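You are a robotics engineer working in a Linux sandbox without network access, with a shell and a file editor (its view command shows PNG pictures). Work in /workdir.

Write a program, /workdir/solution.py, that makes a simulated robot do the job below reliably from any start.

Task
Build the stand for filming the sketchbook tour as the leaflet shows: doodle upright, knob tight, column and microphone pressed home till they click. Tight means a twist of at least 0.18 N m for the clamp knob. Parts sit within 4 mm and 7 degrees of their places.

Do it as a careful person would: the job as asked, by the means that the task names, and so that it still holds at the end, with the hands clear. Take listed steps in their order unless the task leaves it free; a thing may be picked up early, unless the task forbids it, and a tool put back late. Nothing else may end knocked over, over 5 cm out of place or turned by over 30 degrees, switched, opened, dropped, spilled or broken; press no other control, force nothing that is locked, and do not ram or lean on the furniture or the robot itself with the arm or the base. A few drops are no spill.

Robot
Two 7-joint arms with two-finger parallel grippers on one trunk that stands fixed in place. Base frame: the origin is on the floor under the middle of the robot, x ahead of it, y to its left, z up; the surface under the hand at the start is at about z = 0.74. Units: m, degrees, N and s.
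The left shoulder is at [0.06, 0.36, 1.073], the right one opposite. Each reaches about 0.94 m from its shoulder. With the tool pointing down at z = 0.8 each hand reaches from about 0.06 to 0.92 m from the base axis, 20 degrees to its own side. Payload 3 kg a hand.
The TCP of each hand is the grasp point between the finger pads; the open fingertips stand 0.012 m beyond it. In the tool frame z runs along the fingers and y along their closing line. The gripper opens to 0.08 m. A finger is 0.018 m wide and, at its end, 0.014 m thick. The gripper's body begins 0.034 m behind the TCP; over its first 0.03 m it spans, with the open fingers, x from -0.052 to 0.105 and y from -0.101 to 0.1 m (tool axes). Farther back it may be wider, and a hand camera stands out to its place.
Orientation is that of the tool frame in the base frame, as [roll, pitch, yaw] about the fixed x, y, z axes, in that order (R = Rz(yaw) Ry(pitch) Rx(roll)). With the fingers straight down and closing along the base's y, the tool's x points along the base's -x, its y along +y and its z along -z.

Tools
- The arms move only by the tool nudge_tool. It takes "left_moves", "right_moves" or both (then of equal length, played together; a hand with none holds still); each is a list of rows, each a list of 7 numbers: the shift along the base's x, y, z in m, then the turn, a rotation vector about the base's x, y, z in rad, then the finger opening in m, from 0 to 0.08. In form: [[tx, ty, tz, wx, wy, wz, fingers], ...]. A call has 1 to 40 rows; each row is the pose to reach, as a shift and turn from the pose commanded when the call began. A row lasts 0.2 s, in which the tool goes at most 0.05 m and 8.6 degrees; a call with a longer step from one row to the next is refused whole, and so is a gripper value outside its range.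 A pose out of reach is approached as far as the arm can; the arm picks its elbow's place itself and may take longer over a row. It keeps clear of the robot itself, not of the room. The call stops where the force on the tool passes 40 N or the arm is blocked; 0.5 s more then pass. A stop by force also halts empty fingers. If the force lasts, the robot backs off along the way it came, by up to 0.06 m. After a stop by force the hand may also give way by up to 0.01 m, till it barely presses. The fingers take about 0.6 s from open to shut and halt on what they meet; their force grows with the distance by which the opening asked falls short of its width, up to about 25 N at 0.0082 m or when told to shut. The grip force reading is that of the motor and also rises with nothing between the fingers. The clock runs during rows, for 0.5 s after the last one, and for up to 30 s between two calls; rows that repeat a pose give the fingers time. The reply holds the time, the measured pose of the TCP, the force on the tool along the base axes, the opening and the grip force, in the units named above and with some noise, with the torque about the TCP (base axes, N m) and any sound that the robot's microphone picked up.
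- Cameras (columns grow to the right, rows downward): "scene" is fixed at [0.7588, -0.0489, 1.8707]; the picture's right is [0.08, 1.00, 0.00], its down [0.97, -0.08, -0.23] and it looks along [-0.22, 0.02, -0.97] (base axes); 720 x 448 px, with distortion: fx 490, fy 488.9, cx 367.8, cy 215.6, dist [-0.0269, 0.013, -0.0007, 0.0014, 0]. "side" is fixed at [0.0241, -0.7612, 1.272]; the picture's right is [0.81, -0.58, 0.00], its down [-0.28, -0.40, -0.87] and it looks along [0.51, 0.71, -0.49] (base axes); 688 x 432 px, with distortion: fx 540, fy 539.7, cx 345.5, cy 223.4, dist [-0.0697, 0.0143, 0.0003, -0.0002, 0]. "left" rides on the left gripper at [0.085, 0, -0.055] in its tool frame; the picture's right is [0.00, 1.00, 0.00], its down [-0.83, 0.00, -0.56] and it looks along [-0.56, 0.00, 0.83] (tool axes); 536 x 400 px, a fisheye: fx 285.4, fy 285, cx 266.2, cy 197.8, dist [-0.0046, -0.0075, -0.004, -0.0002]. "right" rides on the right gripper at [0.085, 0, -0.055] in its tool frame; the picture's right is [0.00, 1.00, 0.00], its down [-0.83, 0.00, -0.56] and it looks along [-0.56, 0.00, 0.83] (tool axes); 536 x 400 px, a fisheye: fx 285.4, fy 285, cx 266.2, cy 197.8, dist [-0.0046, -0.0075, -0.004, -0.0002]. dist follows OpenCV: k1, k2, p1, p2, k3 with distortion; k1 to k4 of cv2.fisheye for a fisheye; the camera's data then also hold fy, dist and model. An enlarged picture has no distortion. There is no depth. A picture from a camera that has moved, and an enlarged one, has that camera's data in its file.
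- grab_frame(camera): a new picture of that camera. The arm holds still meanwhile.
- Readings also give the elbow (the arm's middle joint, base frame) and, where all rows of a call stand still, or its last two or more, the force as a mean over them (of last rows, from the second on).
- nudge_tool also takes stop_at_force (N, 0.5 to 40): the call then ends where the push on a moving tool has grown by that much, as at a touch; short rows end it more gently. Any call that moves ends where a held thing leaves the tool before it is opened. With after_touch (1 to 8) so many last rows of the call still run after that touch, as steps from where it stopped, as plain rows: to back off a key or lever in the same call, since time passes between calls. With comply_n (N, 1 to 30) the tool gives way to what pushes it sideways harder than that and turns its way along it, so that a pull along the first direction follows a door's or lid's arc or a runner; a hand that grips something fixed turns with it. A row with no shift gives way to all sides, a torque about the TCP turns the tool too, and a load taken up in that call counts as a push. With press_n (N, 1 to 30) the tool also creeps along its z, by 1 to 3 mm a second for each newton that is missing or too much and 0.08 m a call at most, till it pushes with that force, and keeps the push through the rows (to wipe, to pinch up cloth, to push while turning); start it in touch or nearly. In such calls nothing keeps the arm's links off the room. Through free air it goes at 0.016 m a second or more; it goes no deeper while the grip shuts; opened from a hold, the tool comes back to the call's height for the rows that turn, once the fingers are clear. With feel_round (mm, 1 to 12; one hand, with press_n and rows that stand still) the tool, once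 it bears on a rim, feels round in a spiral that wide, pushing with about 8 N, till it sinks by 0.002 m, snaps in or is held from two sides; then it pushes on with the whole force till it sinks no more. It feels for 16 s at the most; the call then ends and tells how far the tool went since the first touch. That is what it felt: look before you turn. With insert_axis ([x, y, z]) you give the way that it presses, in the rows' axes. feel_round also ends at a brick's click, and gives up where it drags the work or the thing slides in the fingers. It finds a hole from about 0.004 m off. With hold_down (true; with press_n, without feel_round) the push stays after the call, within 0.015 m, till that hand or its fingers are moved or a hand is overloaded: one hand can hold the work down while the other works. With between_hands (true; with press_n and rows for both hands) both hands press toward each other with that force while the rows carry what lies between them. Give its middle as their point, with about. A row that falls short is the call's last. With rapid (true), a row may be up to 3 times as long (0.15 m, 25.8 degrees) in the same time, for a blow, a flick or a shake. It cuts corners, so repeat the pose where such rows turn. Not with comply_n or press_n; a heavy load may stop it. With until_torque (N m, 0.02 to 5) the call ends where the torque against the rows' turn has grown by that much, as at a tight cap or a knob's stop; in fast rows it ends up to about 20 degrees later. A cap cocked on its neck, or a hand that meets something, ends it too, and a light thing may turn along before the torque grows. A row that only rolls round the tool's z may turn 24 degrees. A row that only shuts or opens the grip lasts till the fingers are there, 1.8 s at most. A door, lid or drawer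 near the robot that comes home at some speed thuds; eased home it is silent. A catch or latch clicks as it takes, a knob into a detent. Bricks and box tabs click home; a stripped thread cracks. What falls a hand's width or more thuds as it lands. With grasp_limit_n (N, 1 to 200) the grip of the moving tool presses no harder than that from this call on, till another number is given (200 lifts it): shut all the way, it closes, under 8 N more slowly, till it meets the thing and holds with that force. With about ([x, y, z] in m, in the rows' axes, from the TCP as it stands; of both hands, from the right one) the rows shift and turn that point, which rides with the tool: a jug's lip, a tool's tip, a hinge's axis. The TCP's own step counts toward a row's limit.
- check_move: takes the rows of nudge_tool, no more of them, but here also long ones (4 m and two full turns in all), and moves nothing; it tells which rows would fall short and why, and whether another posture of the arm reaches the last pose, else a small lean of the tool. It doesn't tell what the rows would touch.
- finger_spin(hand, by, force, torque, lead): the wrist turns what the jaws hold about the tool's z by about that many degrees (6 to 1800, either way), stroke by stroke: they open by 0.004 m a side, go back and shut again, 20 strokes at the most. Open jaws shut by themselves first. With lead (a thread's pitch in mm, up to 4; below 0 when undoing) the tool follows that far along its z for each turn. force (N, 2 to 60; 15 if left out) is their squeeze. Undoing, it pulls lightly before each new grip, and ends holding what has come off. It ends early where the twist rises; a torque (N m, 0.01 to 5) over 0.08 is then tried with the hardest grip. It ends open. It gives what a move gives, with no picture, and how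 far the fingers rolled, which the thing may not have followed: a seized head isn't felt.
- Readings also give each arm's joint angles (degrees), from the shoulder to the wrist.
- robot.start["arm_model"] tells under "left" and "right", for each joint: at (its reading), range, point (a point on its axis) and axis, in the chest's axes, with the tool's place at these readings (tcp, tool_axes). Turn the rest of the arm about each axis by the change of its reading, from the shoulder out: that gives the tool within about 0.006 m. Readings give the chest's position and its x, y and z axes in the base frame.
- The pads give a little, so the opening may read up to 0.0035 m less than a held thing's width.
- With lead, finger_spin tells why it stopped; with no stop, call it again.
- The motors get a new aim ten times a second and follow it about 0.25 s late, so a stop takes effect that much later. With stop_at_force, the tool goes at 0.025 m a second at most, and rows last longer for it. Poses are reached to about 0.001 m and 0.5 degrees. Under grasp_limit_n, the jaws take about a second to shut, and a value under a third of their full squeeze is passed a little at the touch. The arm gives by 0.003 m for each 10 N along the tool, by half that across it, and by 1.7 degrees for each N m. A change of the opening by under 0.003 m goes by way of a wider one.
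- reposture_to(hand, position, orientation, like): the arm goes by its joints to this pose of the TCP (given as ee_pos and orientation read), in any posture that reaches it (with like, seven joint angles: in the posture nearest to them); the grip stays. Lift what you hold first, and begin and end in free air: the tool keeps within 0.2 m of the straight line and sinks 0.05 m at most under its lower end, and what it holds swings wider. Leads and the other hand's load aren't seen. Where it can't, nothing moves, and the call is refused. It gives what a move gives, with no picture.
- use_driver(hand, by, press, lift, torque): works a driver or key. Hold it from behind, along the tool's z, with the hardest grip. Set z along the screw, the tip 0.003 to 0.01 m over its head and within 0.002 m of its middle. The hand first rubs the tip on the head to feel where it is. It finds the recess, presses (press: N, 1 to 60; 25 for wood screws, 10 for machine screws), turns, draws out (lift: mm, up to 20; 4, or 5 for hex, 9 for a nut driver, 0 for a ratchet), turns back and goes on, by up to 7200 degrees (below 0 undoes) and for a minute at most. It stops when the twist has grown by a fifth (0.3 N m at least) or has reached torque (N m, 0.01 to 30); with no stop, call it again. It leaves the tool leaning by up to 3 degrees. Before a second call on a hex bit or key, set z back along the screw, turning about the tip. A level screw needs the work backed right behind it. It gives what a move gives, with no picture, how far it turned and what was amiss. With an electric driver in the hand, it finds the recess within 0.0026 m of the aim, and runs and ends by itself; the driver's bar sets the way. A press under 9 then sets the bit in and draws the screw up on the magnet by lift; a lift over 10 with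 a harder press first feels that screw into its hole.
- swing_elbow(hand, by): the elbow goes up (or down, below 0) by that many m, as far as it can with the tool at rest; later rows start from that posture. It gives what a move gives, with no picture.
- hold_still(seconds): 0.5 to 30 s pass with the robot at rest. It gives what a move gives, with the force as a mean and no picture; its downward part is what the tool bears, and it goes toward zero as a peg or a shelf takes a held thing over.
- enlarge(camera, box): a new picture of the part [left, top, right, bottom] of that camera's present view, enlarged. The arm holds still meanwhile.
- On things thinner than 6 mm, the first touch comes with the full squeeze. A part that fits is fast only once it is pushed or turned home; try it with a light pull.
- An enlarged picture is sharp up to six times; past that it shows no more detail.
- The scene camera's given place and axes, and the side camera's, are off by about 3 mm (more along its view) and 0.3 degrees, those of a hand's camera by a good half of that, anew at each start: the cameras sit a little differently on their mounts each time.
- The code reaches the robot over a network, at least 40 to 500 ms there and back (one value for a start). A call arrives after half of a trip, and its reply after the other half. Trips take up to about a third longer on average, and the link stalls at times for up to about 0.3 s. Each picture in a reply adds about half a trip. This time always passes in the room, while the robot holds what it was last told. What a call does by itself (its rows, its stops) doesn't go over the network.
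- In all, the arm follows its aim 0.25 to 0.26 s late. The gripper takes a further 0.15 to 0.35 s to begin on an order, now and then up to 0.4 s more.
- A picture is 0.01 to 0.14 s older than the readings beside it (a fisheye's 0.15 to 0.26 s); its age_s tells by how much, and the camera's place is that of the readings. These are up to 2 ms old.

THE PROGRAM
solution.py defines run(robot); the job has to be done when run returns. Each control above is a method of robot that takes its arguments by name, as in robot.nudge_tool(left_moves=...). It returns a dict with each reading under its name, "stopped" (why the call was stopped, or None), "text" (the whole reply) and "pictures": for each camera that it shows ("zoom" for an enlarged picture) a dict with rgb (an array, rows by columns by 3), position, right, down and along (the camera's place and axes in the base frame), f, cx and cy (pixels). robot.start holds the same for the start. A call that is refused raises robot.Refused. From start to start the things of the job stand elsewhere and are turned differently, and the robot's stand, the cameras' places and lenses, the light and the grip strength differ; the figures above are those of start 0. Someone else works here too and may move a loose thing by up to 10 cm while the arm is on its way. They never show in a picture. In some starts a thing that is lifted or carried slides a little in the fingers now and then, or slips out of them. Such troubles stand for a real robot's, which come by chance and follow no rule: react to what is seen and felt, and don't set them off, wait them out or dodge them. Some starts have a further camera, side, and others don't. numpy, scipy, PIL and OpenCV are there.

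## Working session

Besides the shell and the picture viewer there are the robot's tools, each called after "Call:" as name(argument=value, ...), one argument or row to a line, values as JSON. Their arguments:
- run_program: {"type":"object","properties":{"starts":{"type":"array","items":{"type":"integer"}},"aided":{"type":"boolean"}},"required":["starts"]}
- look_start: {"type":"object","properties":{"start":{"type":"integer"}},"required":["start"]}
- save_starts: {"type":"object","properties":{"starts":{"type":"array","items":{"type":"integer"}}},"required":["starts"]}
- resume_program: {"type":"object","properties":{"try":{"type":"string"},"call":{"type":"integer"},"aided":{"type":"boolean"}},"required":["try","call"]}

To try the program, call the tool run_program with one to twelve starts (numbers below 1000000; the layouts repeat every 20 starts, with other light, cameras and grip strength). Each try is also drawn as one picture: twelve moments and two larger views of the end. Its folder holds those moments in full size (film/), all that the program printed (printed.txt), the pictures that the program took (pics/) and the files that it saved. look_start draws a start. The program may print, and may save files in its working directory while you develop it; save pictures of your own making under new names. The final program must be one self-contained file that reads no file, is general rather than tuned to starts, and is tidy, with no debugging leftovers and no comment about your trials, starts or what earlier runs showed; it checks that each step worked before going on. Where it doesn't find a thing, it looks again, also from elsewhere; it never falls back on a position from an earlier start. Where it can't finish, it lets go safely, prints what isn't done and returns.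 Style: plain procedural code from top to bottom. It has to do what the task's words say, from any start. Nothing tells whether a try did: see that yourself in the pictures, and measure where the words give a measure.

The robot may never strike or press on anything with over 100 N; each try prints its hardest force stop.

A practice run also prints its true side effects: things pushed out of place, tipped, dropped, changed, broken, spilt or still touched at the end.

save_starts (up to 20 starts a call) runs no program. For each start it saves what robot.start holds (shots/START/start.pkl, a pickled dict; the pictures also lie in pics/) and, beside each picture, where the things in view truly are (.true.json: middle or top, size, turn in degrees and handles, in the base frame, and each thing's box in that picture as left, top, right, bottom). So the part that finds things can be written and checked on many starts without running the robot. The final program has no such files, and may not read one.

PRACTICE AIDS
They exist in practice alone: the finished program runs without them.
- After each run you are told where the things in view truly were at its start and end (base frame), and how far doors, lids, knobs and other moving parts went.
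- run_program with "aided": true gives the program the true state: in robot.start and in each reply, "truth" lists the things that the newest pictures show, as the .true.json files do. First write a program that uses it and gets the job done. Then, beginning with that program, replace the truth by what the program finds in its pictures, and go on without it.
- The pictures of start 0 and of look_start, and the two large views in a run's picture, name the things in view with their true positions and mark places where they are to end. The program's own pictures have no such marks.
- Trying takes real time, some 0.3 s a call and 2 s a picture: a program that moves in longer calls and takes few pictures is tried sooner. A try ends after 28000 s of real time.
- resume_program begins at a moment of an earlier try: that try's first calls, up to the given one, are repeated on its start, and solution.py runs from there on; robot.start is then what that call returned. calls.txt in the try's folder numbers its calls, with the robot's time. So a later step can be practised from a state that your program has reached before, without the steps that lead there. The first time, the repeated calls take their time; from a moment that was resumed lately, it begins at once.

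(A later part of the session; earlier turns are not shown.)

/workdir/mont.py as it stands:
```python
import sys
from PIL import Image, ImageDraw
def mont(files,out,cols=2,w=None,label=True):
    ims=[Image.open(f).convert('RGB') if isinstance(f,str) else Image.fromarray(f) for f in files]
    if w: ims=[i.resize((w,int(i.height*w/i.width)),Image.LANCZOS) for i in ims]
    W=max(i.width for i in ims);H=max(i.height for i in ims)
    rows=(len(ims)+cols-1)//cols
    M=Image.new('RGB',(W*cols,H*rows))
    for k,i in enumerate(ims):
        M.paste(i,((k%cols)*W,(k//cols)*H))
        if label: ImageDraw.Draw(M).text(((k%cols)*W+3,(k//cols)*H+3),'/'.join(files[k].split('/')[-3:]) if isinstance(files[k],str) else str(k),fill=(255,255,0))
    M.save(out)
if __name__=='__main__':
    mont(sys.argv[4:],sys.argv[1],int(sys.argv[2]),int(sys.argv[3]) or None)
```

View /tmp/a.png

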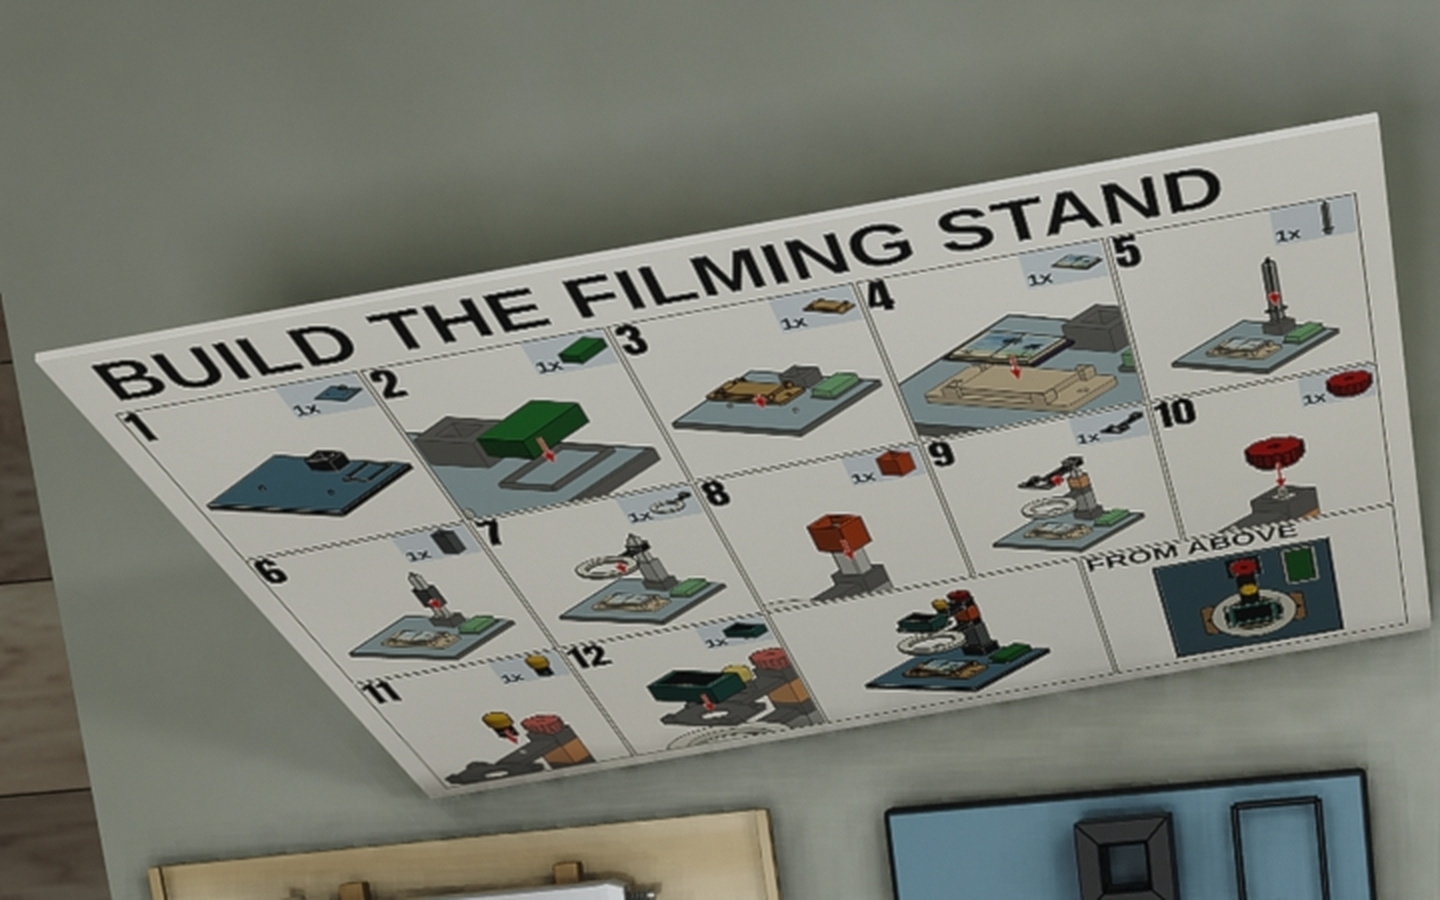

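View /tmp/b.png

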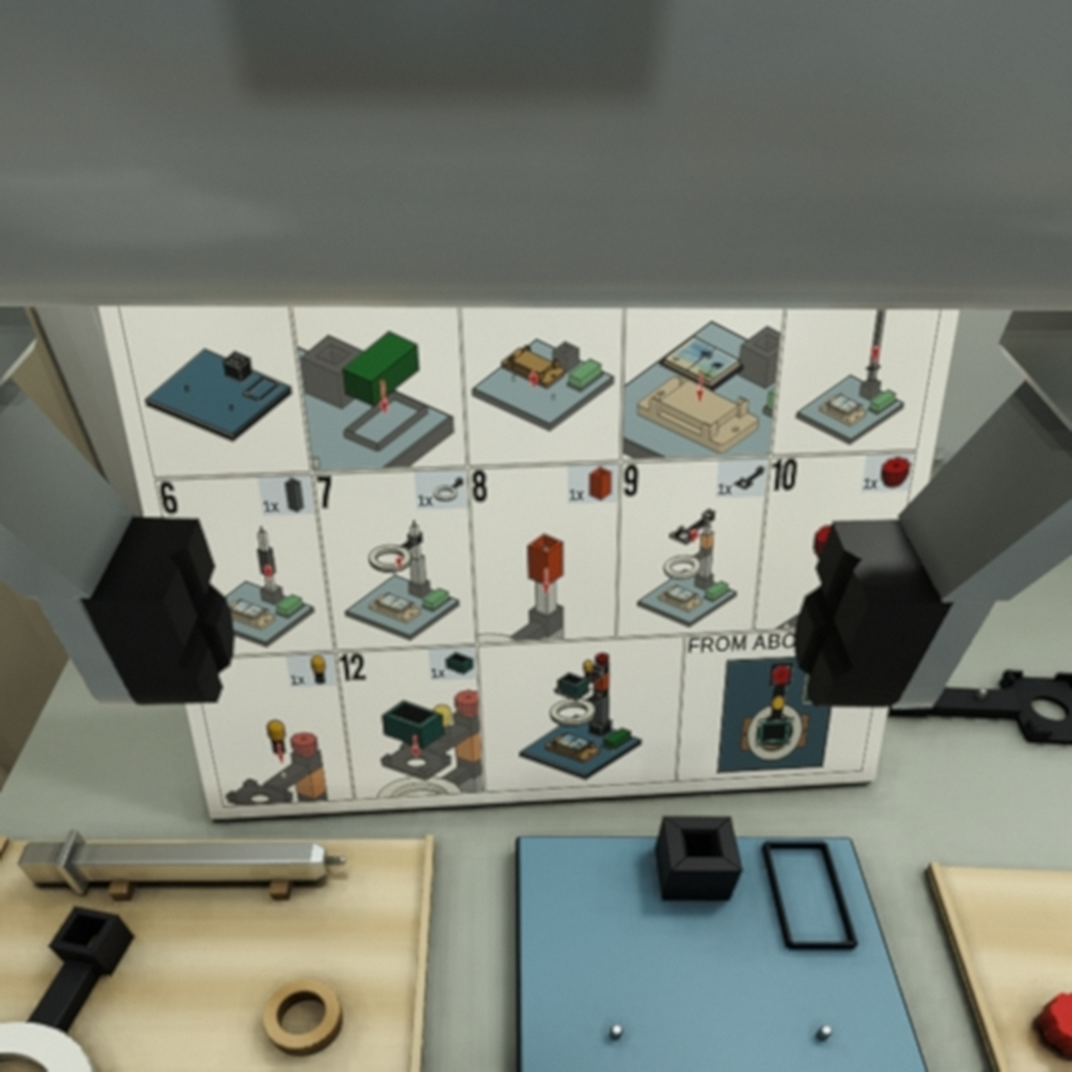

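View /tmp/c.png

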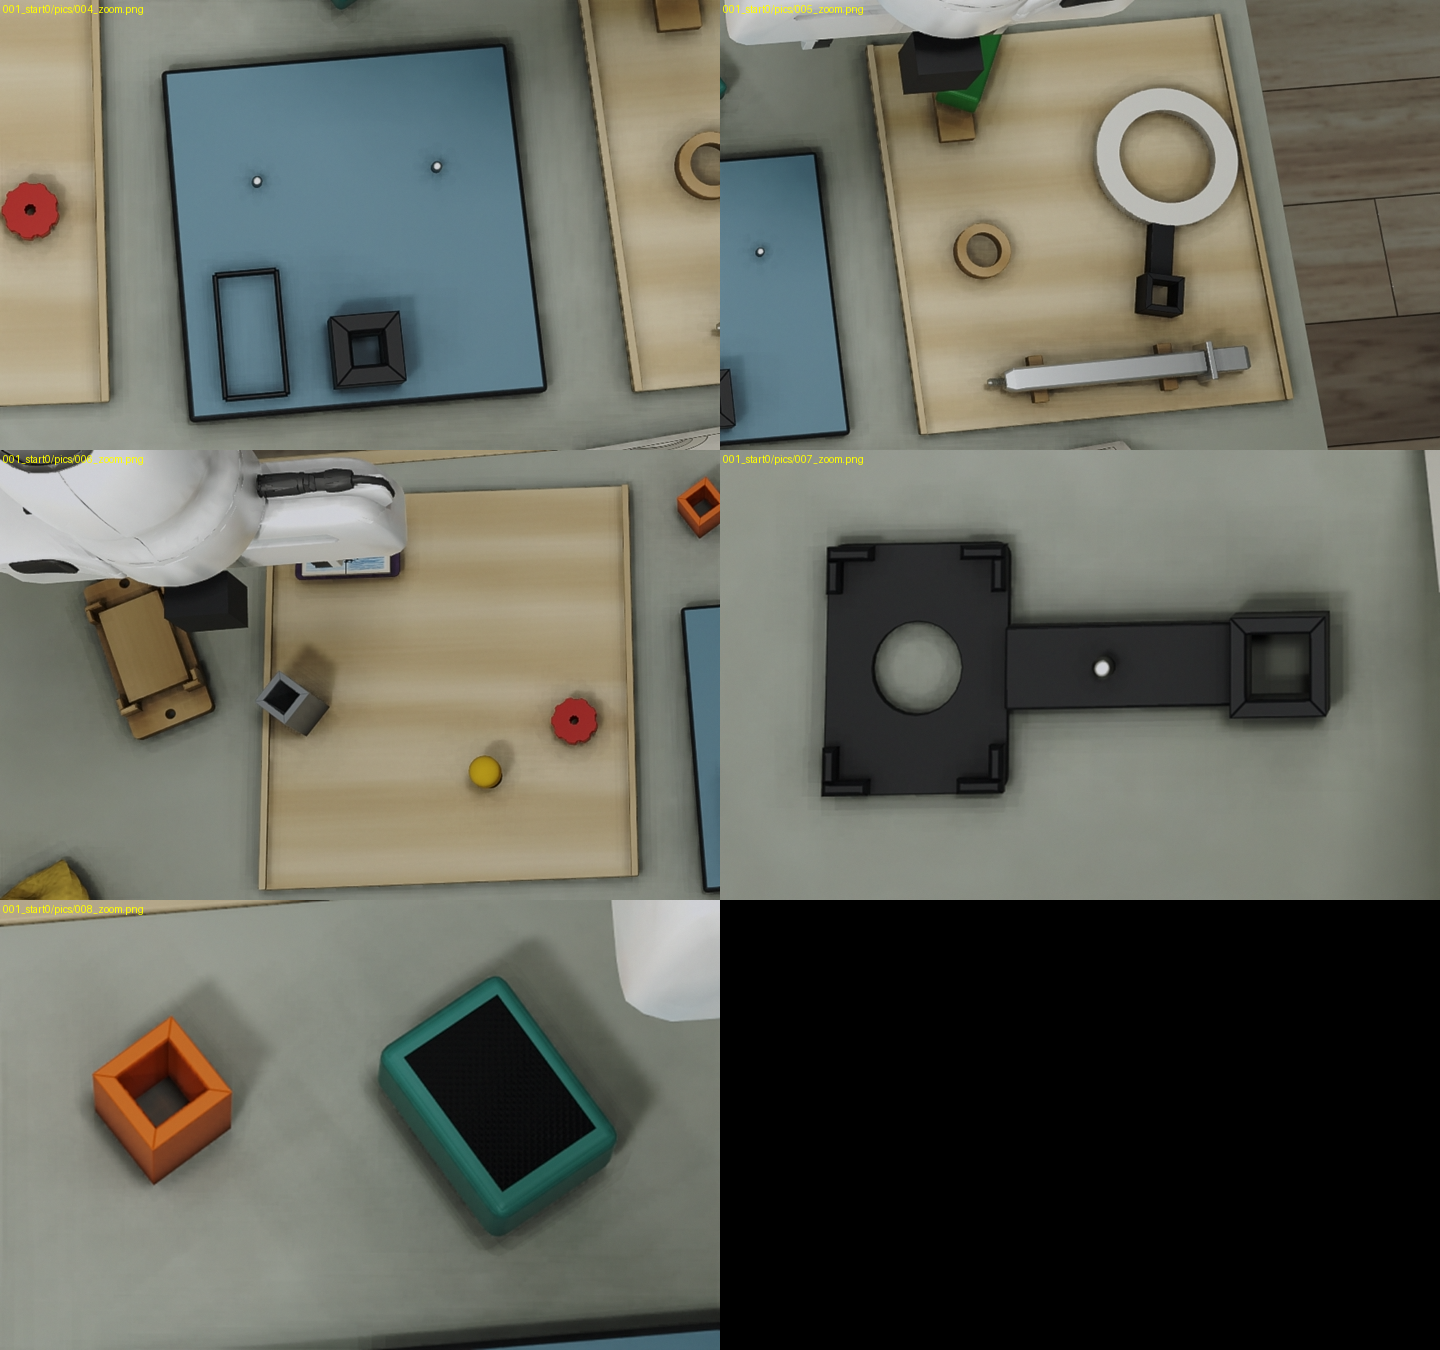

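View /tmp/d.png

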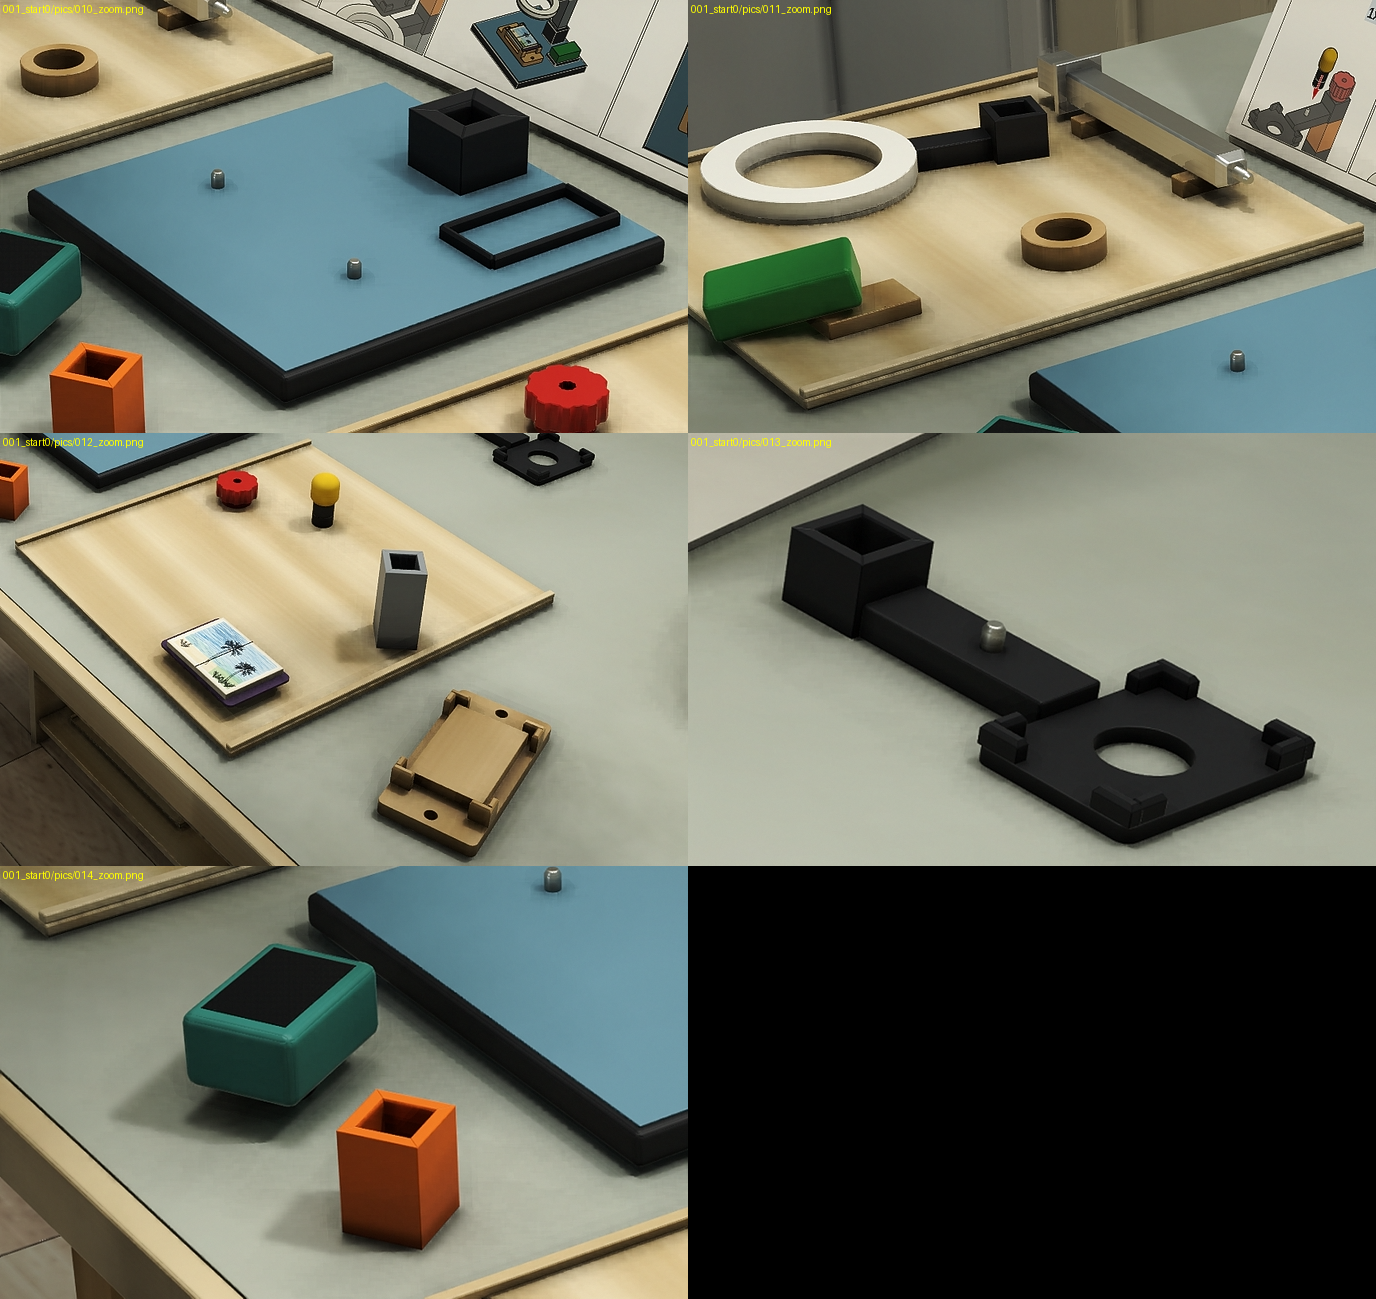

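```bash
cd /workdir; python3 mont.py /tmp/a.png 2 0 shots/{1,2,3,4,5,6}/pics/000_scene.png; python3 mont.py /tmp/b.png 2 0 shots/{7,8,9,10,11,12}/pics/000_scene.png; python3 mont.py /tmp/c.png 2 0 shots/{13,14,15,16,17,18,19}/pics/000_scene.png
cat > truth.py <<'E'
import json,glob
def truth(s):
    d={}
    for c in ('scene','side','left','right'):
        try: t=json.load(open(f'/workdir/shots/{s}/pics/000_{c}.true.json'))
        except Exception as e: continue
        for x in t['things']:
            n=x['name']
            if n=='stand parts board': n+=' A' if x['size'][2]>0.0165 else ' B'
            d.setdefault(n,x)
    return d
if __name__=='__main__':
    T=[truth(s) for s in range(20)]
    names=sorted({n for t in T for n in t})
    for n in names:
        print(n)
        for s,t in enumerate(T):
            if n in t: x=t[n]; print('  ',s,x['centre'],x.get('size'),x.get('yaw'),x.get('tilt'),x.get('foot_top_z'))
E
python3 truth.py
```

```text
battery pack
   0 [0.459, 0.264, 0.762] [0.03, 0.064, 0.02] -116.0 14 [0.744, 0.78]
   1 [0.368, -0.063, 0.75] [0.03, 0.064, 0.02] 46.0 0 [0.74, 0.76]
   2 [0.499, 0.125, 0.75] [0.03, 0.064, 0.02] -32.0 0 [0.74, 0.76]
   3 [0.551, 0.279, 0.761] [0.03, 0.064, 0.02] -38.0 10 [0.746, 0.777]
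   4 [0.371, 0.015, 0.75] [0.03, 0.064, 0.02] -124.0 0 [0.74, 0.76]
   5 [0.425, 0.026, 0.75] [0.03, 0.064, 0.02] -96.0 0 [0.74, 0.76]
   6 [0.377, 0.007, 0.75] [0.03, 0.064, 0.02] 106.0 0 [0.74, 0.76]
   7 [0.462, 0.061, 0.757] [0.03, 0.064, 0.02] 144.0 18 [0.74, 0.774]
   8 [0.352, 0.042, 0.75] [0.03, 0.064, 0.02] 164.0 0 [0.74, 0.76]
   9 [0.48, 0.173, 0.759] [0.03, 0.064, 0.02] -109.0 14 [0.741, 0.777]
   10 [0.496, 0.162, 0.756] [0.03, 0.064, 0.02] 153.0 0 [0.746, 0.766]
   11 [0.743, 0.09, 0.75] [0.03, 0.064, 0.02] -44.0 0 [0.74, 0.76]
   12 [0.802, 0.327, 0.75] [0.03, 0.064, 0.02] -11.0 0 [0.74, 0.76]
   13 [0.484, 0.263, 0.761] [0.03, 0.064, 0.02] -55.0 23 [0.746, 0.776]
   14 [0.408, 0.133, 0.76] [0.03, 0.064, 0.02] 77.0 14 [0.742, 0.778]
   15 [0.467, 0.332, 0.76] [0.03, 0.064, 0.02] -55.0 16 [0.746, 0.774]
   16 [0.462, 0.059, 0.75] [0.03, 0.064, 0.02] -69.0 0 [0.74, 0.76]
   17 [0.732, 0.343, 0.75] [0.03, 0.064, 0.02] 146.0 0 [0.74, 0.76]
   18 [0.429, 0.339, 0.756] [0.03, 0.064, 0.02] 123.0 0 [0.746, 0.766]
   19 [0.63, 0.169, 0.753] [0.03, 0.064, 0.02] 112.0 5 [0.74, 0.766]
book rest
   0 [0.507, -0.427, 0.75] [0.118, 0.058, 0.021] -162.0 0 [0.74, 0.761]
   1 [0.478, -0.365, 0.756] [0.118, 0.058, 0.021] -90.0 0 [0.746, 0.767]
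   2 [0.585, -0.179, 0.756] [0.118, 0.058, 0.021] 111.0 0 [0.746, 0.767]
   3 [0.613, -0.192, 0.756] [0.118, 0.058, 0.021] -92.0 0 [0.746, 0.767]
   4 [0.439, -0.475, 0.75] [0.118, 0.058, 0.021] -21.0 0 [0.74, 0.761]
   5 [0.552, -0.225, 0.756] [0.118, 0.058, 0.021] 86.0 0 [0.746, 0.767]
   6 [0.459, -0.252, 0.756] [0.118, 0.058, 0.021] -167.0 0 [0.746, 0.767]
   7 [0.559, -0.593, 0.75] [0.118, 0.058, 0.021] 176.0 0 [0.74, 0.761]
   8 [0.383, -0.174, 0.756] [0.118, 0.058, 0.021] 69.0 0 [0.746, 0.767]
   9 [0.607, -0.258, 0.756] [0.118, 0.058, 0.021] -91.0 0 [0.746, 0.767]
   10 [0.444, -0.396, 0.756] [0.118, 0.058, 0.021] 104.0 0 [0.746, 0.767]
   11 [0.564, -0.322, 0.756] [0.118, 0.058, 0.021] 94.0 0 [0.746, 0.767]
   12 [0.603, -0.165, 0.756] [0.118, 0.058, 0.021] -89.0 0 [0.746, 0.767]
   13 [0.718, -0.287, 0.75] [0.118, 0.058, 0.021] 78.0 0 [0.74, 0.761]
   14 [0.506, -0.309, 0.756] [0.118, 0.058, 0.021] -91.0 0 [0.746, 0.767]
   15 [0.417, 0.039, 0.75] [0.118, 0.058, 0.021] -94.0 0 [0.74, 0.761]
   16 [0.899, -0.336, 0.75] [0.118, 0.058, 0.021] 30.0 0 [0.74, 0.761]
   17 [0.549, -0.397, 0.75] [0.118, 0.058, 0.021] -141.0 0 [0.74, 0.761]
   18 [0.47, -0.099, 0.756] [0.118, 0.058, 0.021] 4.0 0 [0.746, 0.767]
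   19 [0.508, -0.374, 0.756] [0.118, 0.058, 0.021] -58.0 0 [0.746, 0.767]
camera arm
   0 [0.838, -0.179, 0.751] [0.066, 0.138, 0.022] -4.0 0 [0.74, 0.762]
   1 [0.676, -0.294, 0.751] [0.066, 0.138, 0.022] 5.0 0 [0.74, 0.762]
   2 [0.724, -0.315, 0.757] [0.066, 0.138, 0.022] 108.0 0 [0.746, 0.768]
   3 [0.744, -0.278, 0.757] [0.066, 0.138, 0.022] -28.0 0 [0.746, 0.768]
   4 [0.527, -0.266, 0.757] [0.066, 0.138, 0.022] 14.0 0 [0.746, 0.768]
   5 [0.703, -0.334, 0.756] [0.066, 0.138, 0.022] 63.0 4 [0.74, 0.771]
   6 [0.629, -0.313, 0.757] [0.066, 0.138, 0.022] -146.0 0 [0.746, 0.768]
   7 [0.715, -0.298, 0.757] [0.066, 0.138, 0.022] -175.0 0 [0.746, 0.768]
   8 [0.551, -0.205, 0.757] [0.066, 0.138, 0.022] -17.0 0 [0.746, 0.768]
   9 [0.726, -0.323, 0.757] [0.066, 0.138, 0.022] -94.0 0 [0.746, 0.768]
   10 [0.602, -0.342, 0.757] [0.066, 0.138, 0.022] -48.0 6 [0.739, 0.775]
   11 [0.696, -0.342, 0.757] [0.066, 0.138, 0.022] 88.0 0 [0.746, 0.768]
   12 [0.747, -0.191, 0.757] [0.066, 0.138, 0.022] -142.0 0 [0.746, 0.768]
   13 [0.733, -0.13, 0.751] [0.066, 0.138, 0.022] 169.0 0 [0.74, 0.762]
   14 [0.589, -0.349, 0.757] [0.066, 0.138, 0.022] -179.0 0 [0.746, 0.768]
   15 [0.644, -0.218, 0.757] [0.066, 0.138, 0.022] -118.0 0 [0.746, 0.768]
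   16 [0.616, -0.318, 0.757] [0.066, 0.138, 0.022] 167.0 0 [0.746, 0.768]
   17 [0.655, -0.149, 0.757] [0.066, 0.138, 0.022] -180.0 0 [0.746, 0.768]
   18 [0.655, -0.149, 0.757] [0.066, 0.138, 0.022] -180.0 0 [0.746, 0.768]
   19 [0.656, -0.429, 0.755] [0.066, 0.138, 0.022] 94.0 3 [0.74, 0.77]
clamp knob
   0 [0.586, -0.129, 0.755] [0.032, 0.032, 0.018] -142.0 0 [0.746, 0.764]
   1 [0.527, -0.5, 0.755] [0.032, 0.032, 0.018] 132.0 0 [0.746, 0.764]
   2 [0.478, -0.404, 0.749] [0.032, 0.032, 0.018] -28.0 0 [0.74, 0.758]
   3 [0.806, -0.153, 0.749] [0.032, 0.032, 0.018] 28.0 0 [0.74, 0.758]
   4 [0.338, -0.152, 0.749] [0.032, 0.032, 0.018] 79.0 0 [0.74, 0.758]
   5 [0.396, -0.124, 0.749] [0.032, 0.032, 0.018] -36.0 0 [0.74, 0.758]
   6 [0.452, -0.512, 0.749] [0.032, 0.032, 0.018] -122.0 0 [0.74, 0.758]
   7 [0.426, -0.402, 0.749] [0.032, 0.032, 0.018] 36.0 0 [0.74, 0.758]
   8 [0.741, -0.22, 0.749] [0.032, 0.032, 0.018] -30.0 0 [0.74, 0.758]
   9 [0.493, -0.084, 0.749] [0.032, 0.032, 0.018] -166.0 0 [0.74, 0.758]
   10 [0.347, -0.556, 0.749] [0.032, 0.032, 0.018] -30.0 0 [0.74, 0.758]
   11 [0.807, -0.456, 0.749] [0.032, 0.032, 0.018] 160.0 0 [0.74, 0.758]
   12 [0.516, -0.189, 0.755] [0.032, 0.032, 0.018] 82.0 0 [0.746, 0.764]
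   13 [0.518, -0.17, 0.755] [0.032, 0.032, 0.018] -37.0 0 [0.746, 0.764]
   14 [0.76, -0.368, 0.749] [0.032, 0.032, 0.018] -34.0 0 [0.74, 0.758]
   15 [0.521, -0.234, 0.755] [0.032, 0.032, 0.018] 115.0 0 [0.746, 0.764]
   16 [0.628, -0.5, 0.749] [0.032, 0.032, 0.018] 49.0 0 [0.74, 0.758]
   17 [0.55, -0.062, 0.755] [0.032, 0.032, 0.018] -7.0 0 [0.746, 0.764]
   18 [0.538, -0.368, 0.749] [0.032, 0.032, 0.018] -78.0 0 [0.74, 0.758]
   19 [0.288, -0.485, 0.749] [0.032, 0.032, 0.018] -165.0 0 [0.74, 0.758]
filming stand base
   0 [0.61, 0.05, 0.762] [0.2, 0.2, 0.044] -90.0 0 [0.74, 0.784]
   1 [0.56, -0.1, 0.762] [0.2, 0.2, 0.044] -90.0 0 [0.74, 0.784]
   2 [0.66, 0.05, 0.762] [0.2, 0.2, 0.044] -90.0 0 [0.74, 0.784]
   3 [0.66, 0.05, 0.762] [0.2, 0.2, 0.044] -90.0 0 [0.74, 0.784]
   4 [0.56, 0.0, 0.762] [0.2, 0.2, 0.044] -90.0 0 [0.74, 0.784]
   5 [0.61, 0.05, 0.762] [0.2, 0.2, 0.044] -90.0 0 [0.74, 0.784]
   6 [0.56, -0.05, 0.762] [0.2, 0.2, 0.044] -90.0 0 [0.74, 0.784]
   7 [0.66, -0.1, 0.762] [0.2, 0.2, 0.044] -90.0 0 [0.74, 0.784]
   8 [0.51, 0.05, 0.762] [0.2, 0.2, 0.044] -90.0 0 [0.74, 0.784]
   9 [0.66, -0.05, 0.762] [0.2, 0.2, 0.044] -90.0 0 [0.74, 0.784]
   10 [0.51, -0.1, 0.762] [0.2, 0.2, 0.044] -90.0 0 [0.74, 0.784]
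   11 [0.61, -0.1, 0.762] [0.2, 0.2, 0.044] -90.0 0 [0.74, 0.784]
   12 [0.66, 0.05, 0.762] [0.2, 0.2, 0.044] -90.0 0 [0.74, 0.784]
   13 [0.61, 0.1, 0.762] [0.2, 0.2, 0.044] -90.0 0 [0.74, 0.784]
   14 [0.56, -0.05, 0.762] [0.2, 0.2, 0.044] -90.0 0 [0.74, 0.784]
   15 [0.61, 0.1, 0.762] [0.2, 0.2, 0.044] -90.0 0 [0.74, 0.784]
   16 [0.66, -0.05, 0.762] [0.2, 0.2, 0.044] -90.0 0 [0.74, 0.784]
   17 [0.61, 0.1, 0.762] [0.2, 0.2, 0.044] -90.0 0 [0.74, 0.784]
   18 [0.61, 0.1, 0.762] [0.2, 0.2, 0.044] -90.0 0 [0.74, 0.784]
   19 [0.51, -0.1, 0.762] [0.2, 0.2, 0.044] -90.0 0 [0.74, 0.784]
filming stand leaflet
   0 [0.842, 0.136, 0.873] [0.42, 0.193, 0.265] -85.0 0 [0.74, 1.005]
   1 [0.843, -0.074, 0.873] [0.42, 0.193, 0.265] -89.0 0 [0.74, 1.005]
   4 [0.824, -0.05, 0.873] [0.42, 0.193, 0.265] -88.0 0 [0.74, 1.005]
   5 [0.881, 0.041, 0.873] [0.42, 0.193, 0.265] -93.0 0 [0.74, 1.005]
   6 [0.829, 0.032, 0.873] [0.42, 0.193, 0.265] -90.0 0 [0.74, 1.005]
   8 [0.732, 0.04, 0.873] [0.42, 0.193, 0.265] -89.0 0 [0.74, 1.005]
   9 [0.944, 0.022, 0.873] [0.42, 0.193, 0.265] -82.0 0 [0.74, 1.005]
   15 [0.857, 0.206, 0.873] [0.42, 0.193, 0.265] -93.0 0 [0.74, 1.005]
   16 [0.933, 0.028, 0.873] [0.42, 0.193, 0.265] -80.0 0 [0.74, 1.005]
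   17 [0.833, 0.021, 0.873] [0.42, 0.193, 0.265] -93.0 0 [0.74, 1.005]
   18 [0.897, 0.096, 0.873] [0.42, 0.193, 0.265] -89.0 0 [0.74, 1.005]
   19 [0.755, -0.112, 0.873] [0.42, 0.193, 0.265] -86.0 0 [0.74, 1.005]
long spacer
   0 [0.561, -0.319, 0.776] [0.026, 0.026, 0.06] -41.0 0 [0.746, 0.806]
   1 [0.675, -0.445, 0.77] [0.026, 0.026, 0.06] -154.0 0 [0.74, 0.8]
   2 [0.505, -0.01, 0.77] [0.026, 0.026, 0.06] 115.0 0 [0.74, 0.8]
   3 [0.813, 0.063, 0.77] [0.026, 0.026, 0.06] -15.0 0 [0.74, 0.8]
   4 [0.416, -0.263, 0.776] [0.026, 0.026, 0.06] 30.0 0 [0.746, 0.806]
   5 [0.736, -0.08, 0.77] [0.026, 0.026, 0.06] -26.0 0 [0.74, 0.8]
   6 [0.349, -0.086, 0.77] [0.026, 0.026, 0.06] 141.0 0 [0.74, 0.8]
   7 [0.456, -0.171, 0.77] [0.026, 0.026, 0.06] 65.0 0 [0.74, 0.8]
   8 [0.339, -0.386, 0.77] [0.026, 0.026, 0.06] -171.0 0 [0.74, 0.8]
   9 [0.485, -0.188, 0.776] [0.026, 0.026, 0.06] 88.0 0 [0.746, 0.806]
   10 [0.34, -0.311, 0.776] [0.026, 0.026, 0.06] -22.0 0 [0.746, 0.806]
   11 [0.422, -0.2, 0.77] [0.026, 0.026, 0.06] -102.0 0 [0.74, 0.8]
   12 [0.678, -0.404, 0.77] [0.026, 0.026, 0.06] -151.0 0 [0.74, 0.8]
   13 [0.441, 0.068, 0.77] [0.026, 0.026, 0.06] -30.0 0 [0.74, 0.8]
   14 [0.34, -0.354, 0.77] [0.026, 0.026, 0.06] 115.0 0 [0.74, 0.8]
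   15 [0.519, -0.07, 0.776] [0.026, 0.026, 0.06] 107.0 0 [0.746, 0.806]
   16 [0.797, -0.25, 0.77] [0.026, 0.026, 0.06] -19.0 0 [0.74, 0.8]
   17 [0.428, 0.194, 0.77] [0.026, 0.026, 0.06] 120.0 0 [0.74, 0.8]
   18 [0.756, -0.083, 0.77] [0.026, 0.026, 0.06] -74.0 0 [0.74, 0.8]
   19 [0.347, -0.092, 0.77] [0.026, 0.026, 0.06] 99.0 0 [0.74, 0.8]
microphone
   0 [0.618, -0.191, 0.767] [0.021, 0.021, 0.042] 24.0 0 [0.746, 0.788]
   1 [0.439, -0.227, 0.761] [0.021, 0.021, 0.042] 22.0 0 [0.74, 0.782]
   2 [0.809, -0.219, 0.761] [0.021, 0.021, 0.042] 151.0 0 [0.74, 0.782]
   3 [0.702, -0.081, 0.761] [0.021, 0.021, 0.042] 75.0 0 [0.74, 0.782]
   4 [0.632, -0.247, 0.767] [0.021, 0.021, 0.042] 28.0 0 [0.746, 0.788]
   5 [0.581, -0.088, 0.761] [0.021, 0.021, 0.042] 134.0 0 [0.74, 0.782]
   6 [0.677, -0.182, 0.761] [0.021, 0.021, 0.042] -56.0 0 [0.74, 0.782]
   7 [0.683, -0.529, 0.761] [0.021, 0.021, 0.042] 116.0 0 [0.74, 0.782]
   8 [0.583, -0.341, 0.767] [0.021, 0.021, 0.042] -95.0 0 [0.746, 0.788]
   9 [0.437, -0.222, 0.761] [0.021, 0.021, 0.042] -140.0 0 [0.74, 0.782]
   10 [0.64, -0.093, 0.761] [0.021, 0.021, 0.042] -137.0 0 [0.74, 0.782]
   11 [0.762, -0.196, 0.761] [0.021, 0.021, 0.042] -117.0 0 [0.74, 0.782]
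   12 [0.815, -0.327, 0.761] [0.021, 0.021, 0.042] 59.0 0 [0.74, 0.782]
   13 [0.603, -0.065, 0.767] [0.021, 0.021, 0.042] 69.0 0 [0.746, 0.788]
   14 [0.702, -0.273, 0.761] [0.021, 0.021, 0.042] 139.0 0 [0.74, 0.782]
   15 [0.858, -0.149, 0.761] [0.021, 0.021, 0.042] 162.0 0 [0.74, 0.782]
   16 [0.674, -0.182, 0.761] [0.021, 0.021, 0.042] 65.0 0 [0.74, 0.782]
   17 [0.586, -0.136, 0.767] [0.021, 0.021, 0.042] -88.0 0 [0.746, 0.788]
   18 [0.695, -0.252, 0.767] [0.021, 0.021, 0.042] -117.0 0 [0.746, 0.788]
   19 [0.418, -0.363, 0.767] [0.021, 0.021, 0.042] 111.0 0 [0.746, 0.788]
open doodle book
   0 [0.446, -0.282, 0.758] [0.074, 0.049, 0.007] -93.0 0 [0.755, 0.761]
   1 [0.383, -0.475, 0.758] [0.074, 0.049, 0.007] -90.0 0 [0.755, 0.761]
   2 [0.51, -0.295, 0.758] [0.074, 0.049, 0.007] -90.0 0 [0.755, 0.761]
   3 [0.513, -0.298, 0.758] [0.074, 0.049, 0.007] -92.0 0 [0.755, 0.761]
   4 [0.41, -0.345, 0.758] [0.074, 0.049, 0.007] -90.0 0 [0.755, 0.761]
   5 [0.448, -0.274, 0.758] [0.074, 0.049, 0.007] -102.0 0 [0.755, 0.761]
   6 [0.41, -0.395, 0.758] [0.074, 0.049, 0.007] -90.0 0 [0.755, 0.761]
   7 [0.514, -0.418, 0.758] [0.074, 0.049, 0.007] -91.0 0 [0.755, 0.761]
   8 [0.36, -0.295, 0.758] [0.074, 0.049, 0.007] -90.0 0 [0.755, 0.761]
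   9 [0.511, -0.367, 0.758] [0.074, 0.049, 0.007] -91.0 0 [0.755, 0.761]
   10 [0.36, -0.445, 0.758] [0.074, 0.049, 0.007] -90.0 0 [0.755, 0.761]
   11 [0.46, -0.445, 0.758] [0.074, 0.049, 0.007] -90.0 0 [0.755, 0.761]
   12 [0.51, -0.277, 0.758] [0.074, 0.049, 0.007] -89.0 0 [0.755, 0.761]
   13 [0.435, -0.221, 0.758] [0.074, 0.049, 0.007] -91.0 0 [0.755, 0.761]
   14 [0.41, -0.396, 0.758] [0.074, 0.049, 0.007] -90.0 0 [0.755, 0.761]
   15 [0.46, -0.245, 0.758] [0.074, 0.049, 0.007] -90.0 0 [0.755, 0.761]
   16 [0.51, -0.395, 0.758] [0.074, 0.049, 0.007] -90.0 0 [0.755, 0.761]
   17 [0.46, -0.245, 0.758] [0.074, 0.049, 0.007] -90.0 0 [0.755, 0.761]
   18 [0.46, -0.245, 0.758] [0.074, 0.049, 0.007] -90.0 0 [0.755, 0.761]
   19 [0.369, -0.466, 0.758] [0.074, 0.049, 0.007] -96.0 0 [0.755, 0.761]
ring light
   0 [0.566, 0.39, 0.757] [0.1, 0.163, 0.022] -102.0 0 [0.746, 0.768]
   1 [0.473, 0.23, 0.757] [0.1, 0.163, 0.022] -94.0 0 [0.746, 0.768]
   2 [0.59, 0.377, 0.757] [0.1, 0.163, 0.022] -87.0 0 [0.746, 0.768]
   3 [0.573, 0.383, 0.757] [0.1, 0.163, 0.022] -90.0 0 [0.746, 0.768]
   4 [0.48, 0.315, 0.757] [0.1, 0.163, 0.022] -93.0 0 [0.746, 0.768]
   5 [0.541, 0.392, 0.757] [0.1, 0.163, 0.022] -91.0 0 [0.746, 0.768]
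   6 [0.461, 0.283, 0.757] [0.1, 0.163, 0.022] -92.0 0 [0.746, 0.768]
   7 [0.571, 0.202, 0.757] [0.1, 0.163, 0.022] 13.0 0 [0.746, 0.768]
   8 [0.429, 0.361, 0.757] [0.1, 0.163, 0.022] -64.0 0 [0.746, 0.768]
   9 [0.577, 0.275, 0.757] [0.1, 0.163, 0.022] -92.0 0 [0.746, 0.768]
   10 [0.332, 0.22, 0.757] [0.1, 0.163, 0.022] 35.0 0 [0.746, 0.768]
   11 [0.503, 0.208, 0.757] [0.1, 0.163, 0.022] -91.0 0 [0.746, 0.768]
   12 [0.503, 0.386, 0.757] [0.1, 0.163, 0.022] -79.0 0 [0.746, 0.768]
   13 [0.499, 0.411, 0.757] [0.1, 0.163, 0.022] -90.0 0 [0.746, 0.768]
   14 [0.489, 0.282, 0.757] [0.1, 0.163, 0.022] -87.0 0 [0.746, 0.768]
   15 [0.529, 0.422, 0.757] [0.1, 0.163, 0.022] -92.0 0 [0.746, 0.768]
   16 [0.573, 0.283, 0.757] [0.1, 0.163, 0.022] -90.0 0 [0.746, 0.768]
   17 [0.457, 0.459, 0.757] [0.1, 0.163, 0.022] -74.0 0 [0.746, 0.768]
   18 [0.523, 0.433, 0.757] [0.1, 0.163, 0.022] -90.0 0 [0.746, 0.768]
   19 [0.451, 0.212, 0.757] [0.1, 0.163, 0.022] 164.0 0 [0.746, 0.768]
short spacer
   0 [0.44, -0.028, 0.758] [0.026, 0.026, 0.035] 33.0 0 [0.74, 0.775]
   1 [0.667, -0.53, 0.758] [0.026, 0.026, 0.035] 96.0 0 [0.74, 0.775]
   2 [0.783, -0.1, 0.758] [0.026, 0.026, 0.035] 87.0 0 [0.74, 0.775]
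   3 [0.512, -0.005, 0.758] [0.026, 0.026, 0.035] -123.0 0 [0.74, 0.775]
   4 [0.558, -0.381, 0.763] [0.026, 0.026, 0.035] -167.0 0 [0.746, 0.781]
   5 [0.577, -0.392, 0.758] [0.026, 0.026, 0.035] 88.0 0 [0.74, 0.775]
   6 [0.779, -0.393, 0.758] [0.026, 0.026, 0.035] 8.0 0 [0.74, 0.775]
   7 [0.465, -0.095, 0.758] [0.026, 0.026, 0.035] -126.0 0 [0.74, 0.775]
   8 [0.454, -0.39, 0.758] [0.026, 0.026, 0.035] 131.0 0 [0.74, 0.775]
   9 [0.544, -0.219, 0.763] [0.026, 0.026, 0.035] 49.0 0 [0.746, 0.781]
   10 [0.387, -0.277, 0.763] [0.026, 0.026, 0.035] 162.0 0 [0.746, 0.781]
   11 [0.593, -0.581, 0.758] [0.026, 0.026, 0.035] -72.0 0 [0.74, 0.775]
   12 [0.473, -0.015, 0.758] [0.026, 0.026, 0.035] 77.0 0 [0.74, 0.775]
   13 [0.543, -0.381, 0.758] [0.026, 0.026, 0.035] -7.0 0 [0.74, 0.775]
   14 [0.364, -0.156, 0.758] [0.026, 0.026, 0.035] 119.0 0 [0.74, 0.775]
   15 [0.579, -0.337, 0.758] [0.026, 0.026, 0.035] 40.0 0 [0.74, 0.775]
   16 [0.503, -0.064, 0.758] [0.026, 0.026, 0.035] -131.0 0 [0.74, 0.775]
   17 [0.633, -0.278, 0.763] [0.026, 0.026, 0.035] 164.0 0 [0.746, 0.781]
   18 [0.738, -0.347, 0.758] [0.026, 0.026, 0.035] -84.0 0 [0.74, 0.775]
   19 [0.344, -0.159, 0.758] [0.026, 0.026, 0.035] 39.0 0 [0.74, 0.775]
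small camera
   0 [0.45, 0.059, 0.758] [0.056, 0.04, 0.037] 30.0 0 [0.74, 0.777]
   1 [0.372, -0.179, 0.758] [0.056, 0.04, 0.037] 120.0 0 [0.74, 0.777]
   2 [0.609, 0.273, 0.765] [0.056, 0.04, 0.037] -179.0 2 [0.745, 0.784]
   3 [0.499, 0.163, 0.758] [0.056, 0.04, 0.037] 152.0 0 [0.74, 0.777]
   4 [0.725, 0.281, 0.758] [0.056, 0.04, 0.037] 68.0 0 [0.74, 0.777]
   5 [0.432, 0.138, 0.758] [0.056, 0.04, 0.037] 34.0 0 [0.74, 0.777]
   6 [0.489, 0.116, 0.765] [0.056, 0.04, 0.037] -178.0 2 [0.745, 0.784]
   7 [0.492, -0.039, 0.758] [0.056, 0.04, 0.037] 5.0 0 [0.74, 0.777]
   8 [0.341, -0.043, 0.758] [0.056, 0.04, 0.037] 158.0 0 [0.74, 0.777]
   9 [0.504, 0.029, 0.758] [0.056, 0.04, 0.037] -46.0 0 [0.74, 0.777]
   10 [0.372, -0.029, 0.758] [0.056, 0.04, 0.037] -97.0 0 [0.74, 0.777]
   11 [0.555, 0.079, 0.765] [0.056, 0.04, 0.037] -91.0 0 [0.747, 0.784]
   12 [0.548, 0.202, 0.764] [0.056, 0.04, 0.037] -30.0 0 [0.746, 0.783]
   13 [0.823, 0.42, 0.758] [0.056, 0.04, 0.037] 33.0 0 [0.74, 0.777]
   14 [0.344, 0.235, 0.758] [0.056, 0.04, 0.037] -96.0 0 [0.74, 0.777]
   15 [0.452, 0.158, 0.758] [0.056, 0.04, 0.037] -134.0 0 [0.74, 0.777]
   16 [0.655, 0.171, 0.765] [0.056, 0.04, 0.037] 158.0 3 [0.745, 0.785]
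   17 [0.435, 0.097, 0.758] [0.056, 0.04, 0.037] -160.0 0 [0.74, 0.777]
   18 [0.398, 0.202, 0.758] [0.056, 0.04, 0.037] 89.0 0 [0.74, 0.777]
   19 [0.497, 0.062, 0.764] [0.056, 0.04, 0.037] 47.0 0 [0.746, 0.783]
square column
   0 [0.682, 0.335, 0.763] [0.026, 0.026, 0.179] -92.0 90 [0.75, 0.776]
   1 [0.616, 0.17, 0.763] [0.026, 0.026, 0.179] -110.0 90 [0.75, 0.776]
   2 [0.739, 0.333, 0.763] [0.026, 0.026, 0.179] -102.0 90 [0.75, 0.776]
   3 [0.72, 0.332, 0.763] [0.026, 0.026, 0.179] -98.0 90 [0.75, 0.776]
   4 [0.624, 0.257, 0.763] [0.026, 0.026, 0.179] -109.0 90 [0.75, 0.776]
   5 [0.687, 0.339, 0.763] [0.026, 0.026, 0.179] -107.0 90 [0.75, 0.776]
   6 [0.606, 0.228, 0.763] [0.026, 0.026, 0.179] -118.0 90 [0.75, 0.776]
   7 [0.72, 0.182, 0.763] [0.026, 0.026, 0.179] -90.0 90 [0.75, 0.776]
   8 [0.55, 0.308, 0.763] [0.026, 0.026, 0.179] -110.0 90 [0.75, 0.776]
   9 [0.722, 0.219, 0.763] [0.026, 0.026, 0.179] -86.0 90 [0.75, 0.776]
   10 [0.558, 0.162, 0.763] [0.026, 0.026, 0.179] -104.0 90 [0.75, 0.776]
   11 [0.649, 0.154, 0.763] [0.026, 0.026, 0.179] -118.0 90 [0.75, 0.776]
   12 [0.719, 0.313, 0.763] [0.026, 0.026, 0.179] -84.0 90 [0.75, 0.776]
   13 [0.645, 0.36, 0.763] [0.026, 0.026, 0.179] -102.0 90 [0.75, 0.776]
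   14 [0.638, 0.237, 0.763] [0.026, 0.026, 0.179] -81.0 90 [0.75, 0.776]
   15 [0.674, 0.367, 0.763] [0.026, 0.026, 0.179] -93.0 90 [0.75, 0.776]
   16 [0.72, 0.232, 0.763] [0.026, 0.026, 0.179] -120.0 90 [0.75, 0.776]
   17 [0.67, 0.382, 0.763] [0.026, 0.026, 0.179] -97.0 90 [0.75, 0.776]
   18 [0.67, 0.382, 0.763] [0.026, 0.026, 0.179] -83.0 90 [0.75, 0.776]
   19 [0.568, 0.173, 0.763] [0.026, 0.026, 0.179] -144.0 90 [0.75, 0.776]
stand parts board A
   0 [0.572, 0.327, 0.749] [0.26, 0.28, 0.018] -89.0 0 [0.74, 0.758]
   1 [0.505, 0.17, 0.749] [0.26, 0.28, 0.018] -94.0 0 [0.74, 0.758]
   2 [0.629, 0.321, 0.749] [0.26, 0.28, 0.018] -87.0 0 [0.74, 0.758]
   3 [0.61, 0.325, 0.749] [0.26, 0.28, 0.018] -90.0 0 [0.74, 0.758]
   4 [0.514, 0.256, 0.749] [0.26, 0.28, 0.018] -93.0 0 [0.74, 0.758]
   5 [0.577, 0.333, 0.749] [0.26, 0.28, 0.018] -91.0 0 [0.74, 0.758]
   6 [0.496, 0.224, 0.749] [0.26, 0.28, 0.018] -92.0 0 [0.74, 0.758]
   7 [0.61, 0.175, 0.749] [0.26, 0.28, 0.018] -90.0 0 [0.74, 0.758]
   8 [0.44, 0.301, 0.749] [0.26, 0.28, 0.018] -90.0 0 [0.74, 0.758]
   9 [0.612, 0.216, 0.749] [0.26, 0.28, 0.018] -92.0 0 [0.74, 0.758]
   10 [0.448, 0.155, 0.749] [0.26, 0.28, 0.018] -90.0 0 [0.74, 0.758]
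   11 [0.539, 0.149, 0.749] [0.26, 0.28, 0.018] -91.0 0 [0.74, 0.758]
   12 [0.609, 0.313, 0.749] [0.26, 0.28, 0.018] -93.0 0 [0.74, 0.758]
   13 [0.535, 0.353, 0.749] [0.26, 0.28, 0.018] -90.0 0 [0.74, 0.758]
   14 [0.528, 0.226, 0.749] [0.26, 0.28, 0.018] -87.0 0 [0.74, 0.758]
   15 [0.564, 0.363, 0.749] [0.26, 0.28, 0.018] -92.0 0 [0.74, 0.758]
   16 [0.61, 0.225, 0.749] [0.26, 0.28, 0.018] -90.0 0 [0.74, 0.758]
   17 [0.56, 0.375, 0.749] [0.26, 0.28, 0.018] -90.0 0 [0.74, 0.758]
   18 [0.56, 0.375, 0.749] [0.26, 0.28, 0.018] -90.0 0 [0.74, 0.758]
   19 [0.458, 0.168, 0.749] [0.26, 0.28, 0.018] -91.0 0 [0.74, 0.758]
stand parts board B
   0 [0.549, -0.216, 0.747] [0.26, 0.28, 0.015] -93.0 0 [0.74, 0.755]
   1 [0.483, -0.405, 0.747] [0.26, 0.28, 0.015] -90.0 0 [0.74, 0.755]
   2 [0.61, -0.225, 0.747] [0.26, 0.28, 0.015] -90.0 0 [0.74, 0.755]
   3 [0.616, -0.232, 0.747] [0.26, 0.28, 0.015] -92.0 0 [0.74, 0.755]
   4 [0.51, -0.275, 0.747] [0.26, 0.28, 0.015] -90.0 0 [0.74, 0.755]
   5 [0.56, -0.225, 0.747] [0.26, 0.28, 0.015] -102.0 0 [0.74, 0.755]
   6 [0.51, -0.325, 0.747] [0.26, 0.28, 0.015] -90.0 0 [0.74, 0.755]
   7 [0.615, -0.349, 0.747] [0.26, 0.28, 0.015] -91.0 0 [0.74, 0.755]
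   8 [0.46, -0.225, 0.747] [0.26, 0.28, 0.015] -90.0 0 [0.74, 0.755]
   9 [0.612, -0.298, 0.747] [0.26, 0.28, 0.015] -91.0 0 [0.74, 0.755]
   10 [0.46, -0.375, 0.747] [0.26, 0.28, 0.015] -90.0 0 [0.74, 0.755]
   11 [0.56, -0.375, 0.747] [0.26, 0.28, 0.015] -90.0 0 [0.74, 0.755]
   12 [0.609, -0.205, 0.747] [0.26, 0.28, 0.015] -89.0 0 [0.74, 0.755]
   13 [0.537, -0.153, 0.747] [0.26, 0.28, 0.015] -91.0 0 [0.74, 0.755]
   14 [0.51, -0.325, 0.747] [0.26, 0.28, 0.015] -90.0 0 [0.74, 0.755]
   15 [0.56, -0.175, 0.747] [0.26, 0.28, 0.015] -90.0 0 [0.74, 0.755]
   16 [0.61, -0.325, 0.747] [0.26, 0.28, 0.015] -90.0 0 [0.74, 0.755]
   17 [0.56, -0.175, 0.747] [0.26, 0.28, 0.015] -90.0 0 [0.74, 0.755]
   18 [0.56, -0.175, 0.747] [0.26, 0.28, 0.015] -90.0 0 [0.74, 0.755]
   19 [0.476, -0.406, 0.747] [0.26, 0.28, 0.015] -96.0 0 [0.74, 0.755]
yellow t-shirt
   0 [0.761, -0.528, 0.777] None None None None
   1 [0.711, -0.678, 0.777] None None None None
   4 [0.711, -0.578, 0.777] None None None None
   5 [0.761, -0.528, 0.777] None None None None
   7 [0.811, -0.678, 0.777] None None None None
   8 [0.661, -0.528, 0.777] None None None None
   10 [0.661, -0.678, 0.777] None None None None
   12 [0.811, -0.529, 0.777] None None None None
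   14 [0.711, -0.629, 0.777] None None None None
   17 [0.761, -0.478, 0.777] None None None None
   19 [0.661, -0.678, 0.777] None None None None
```

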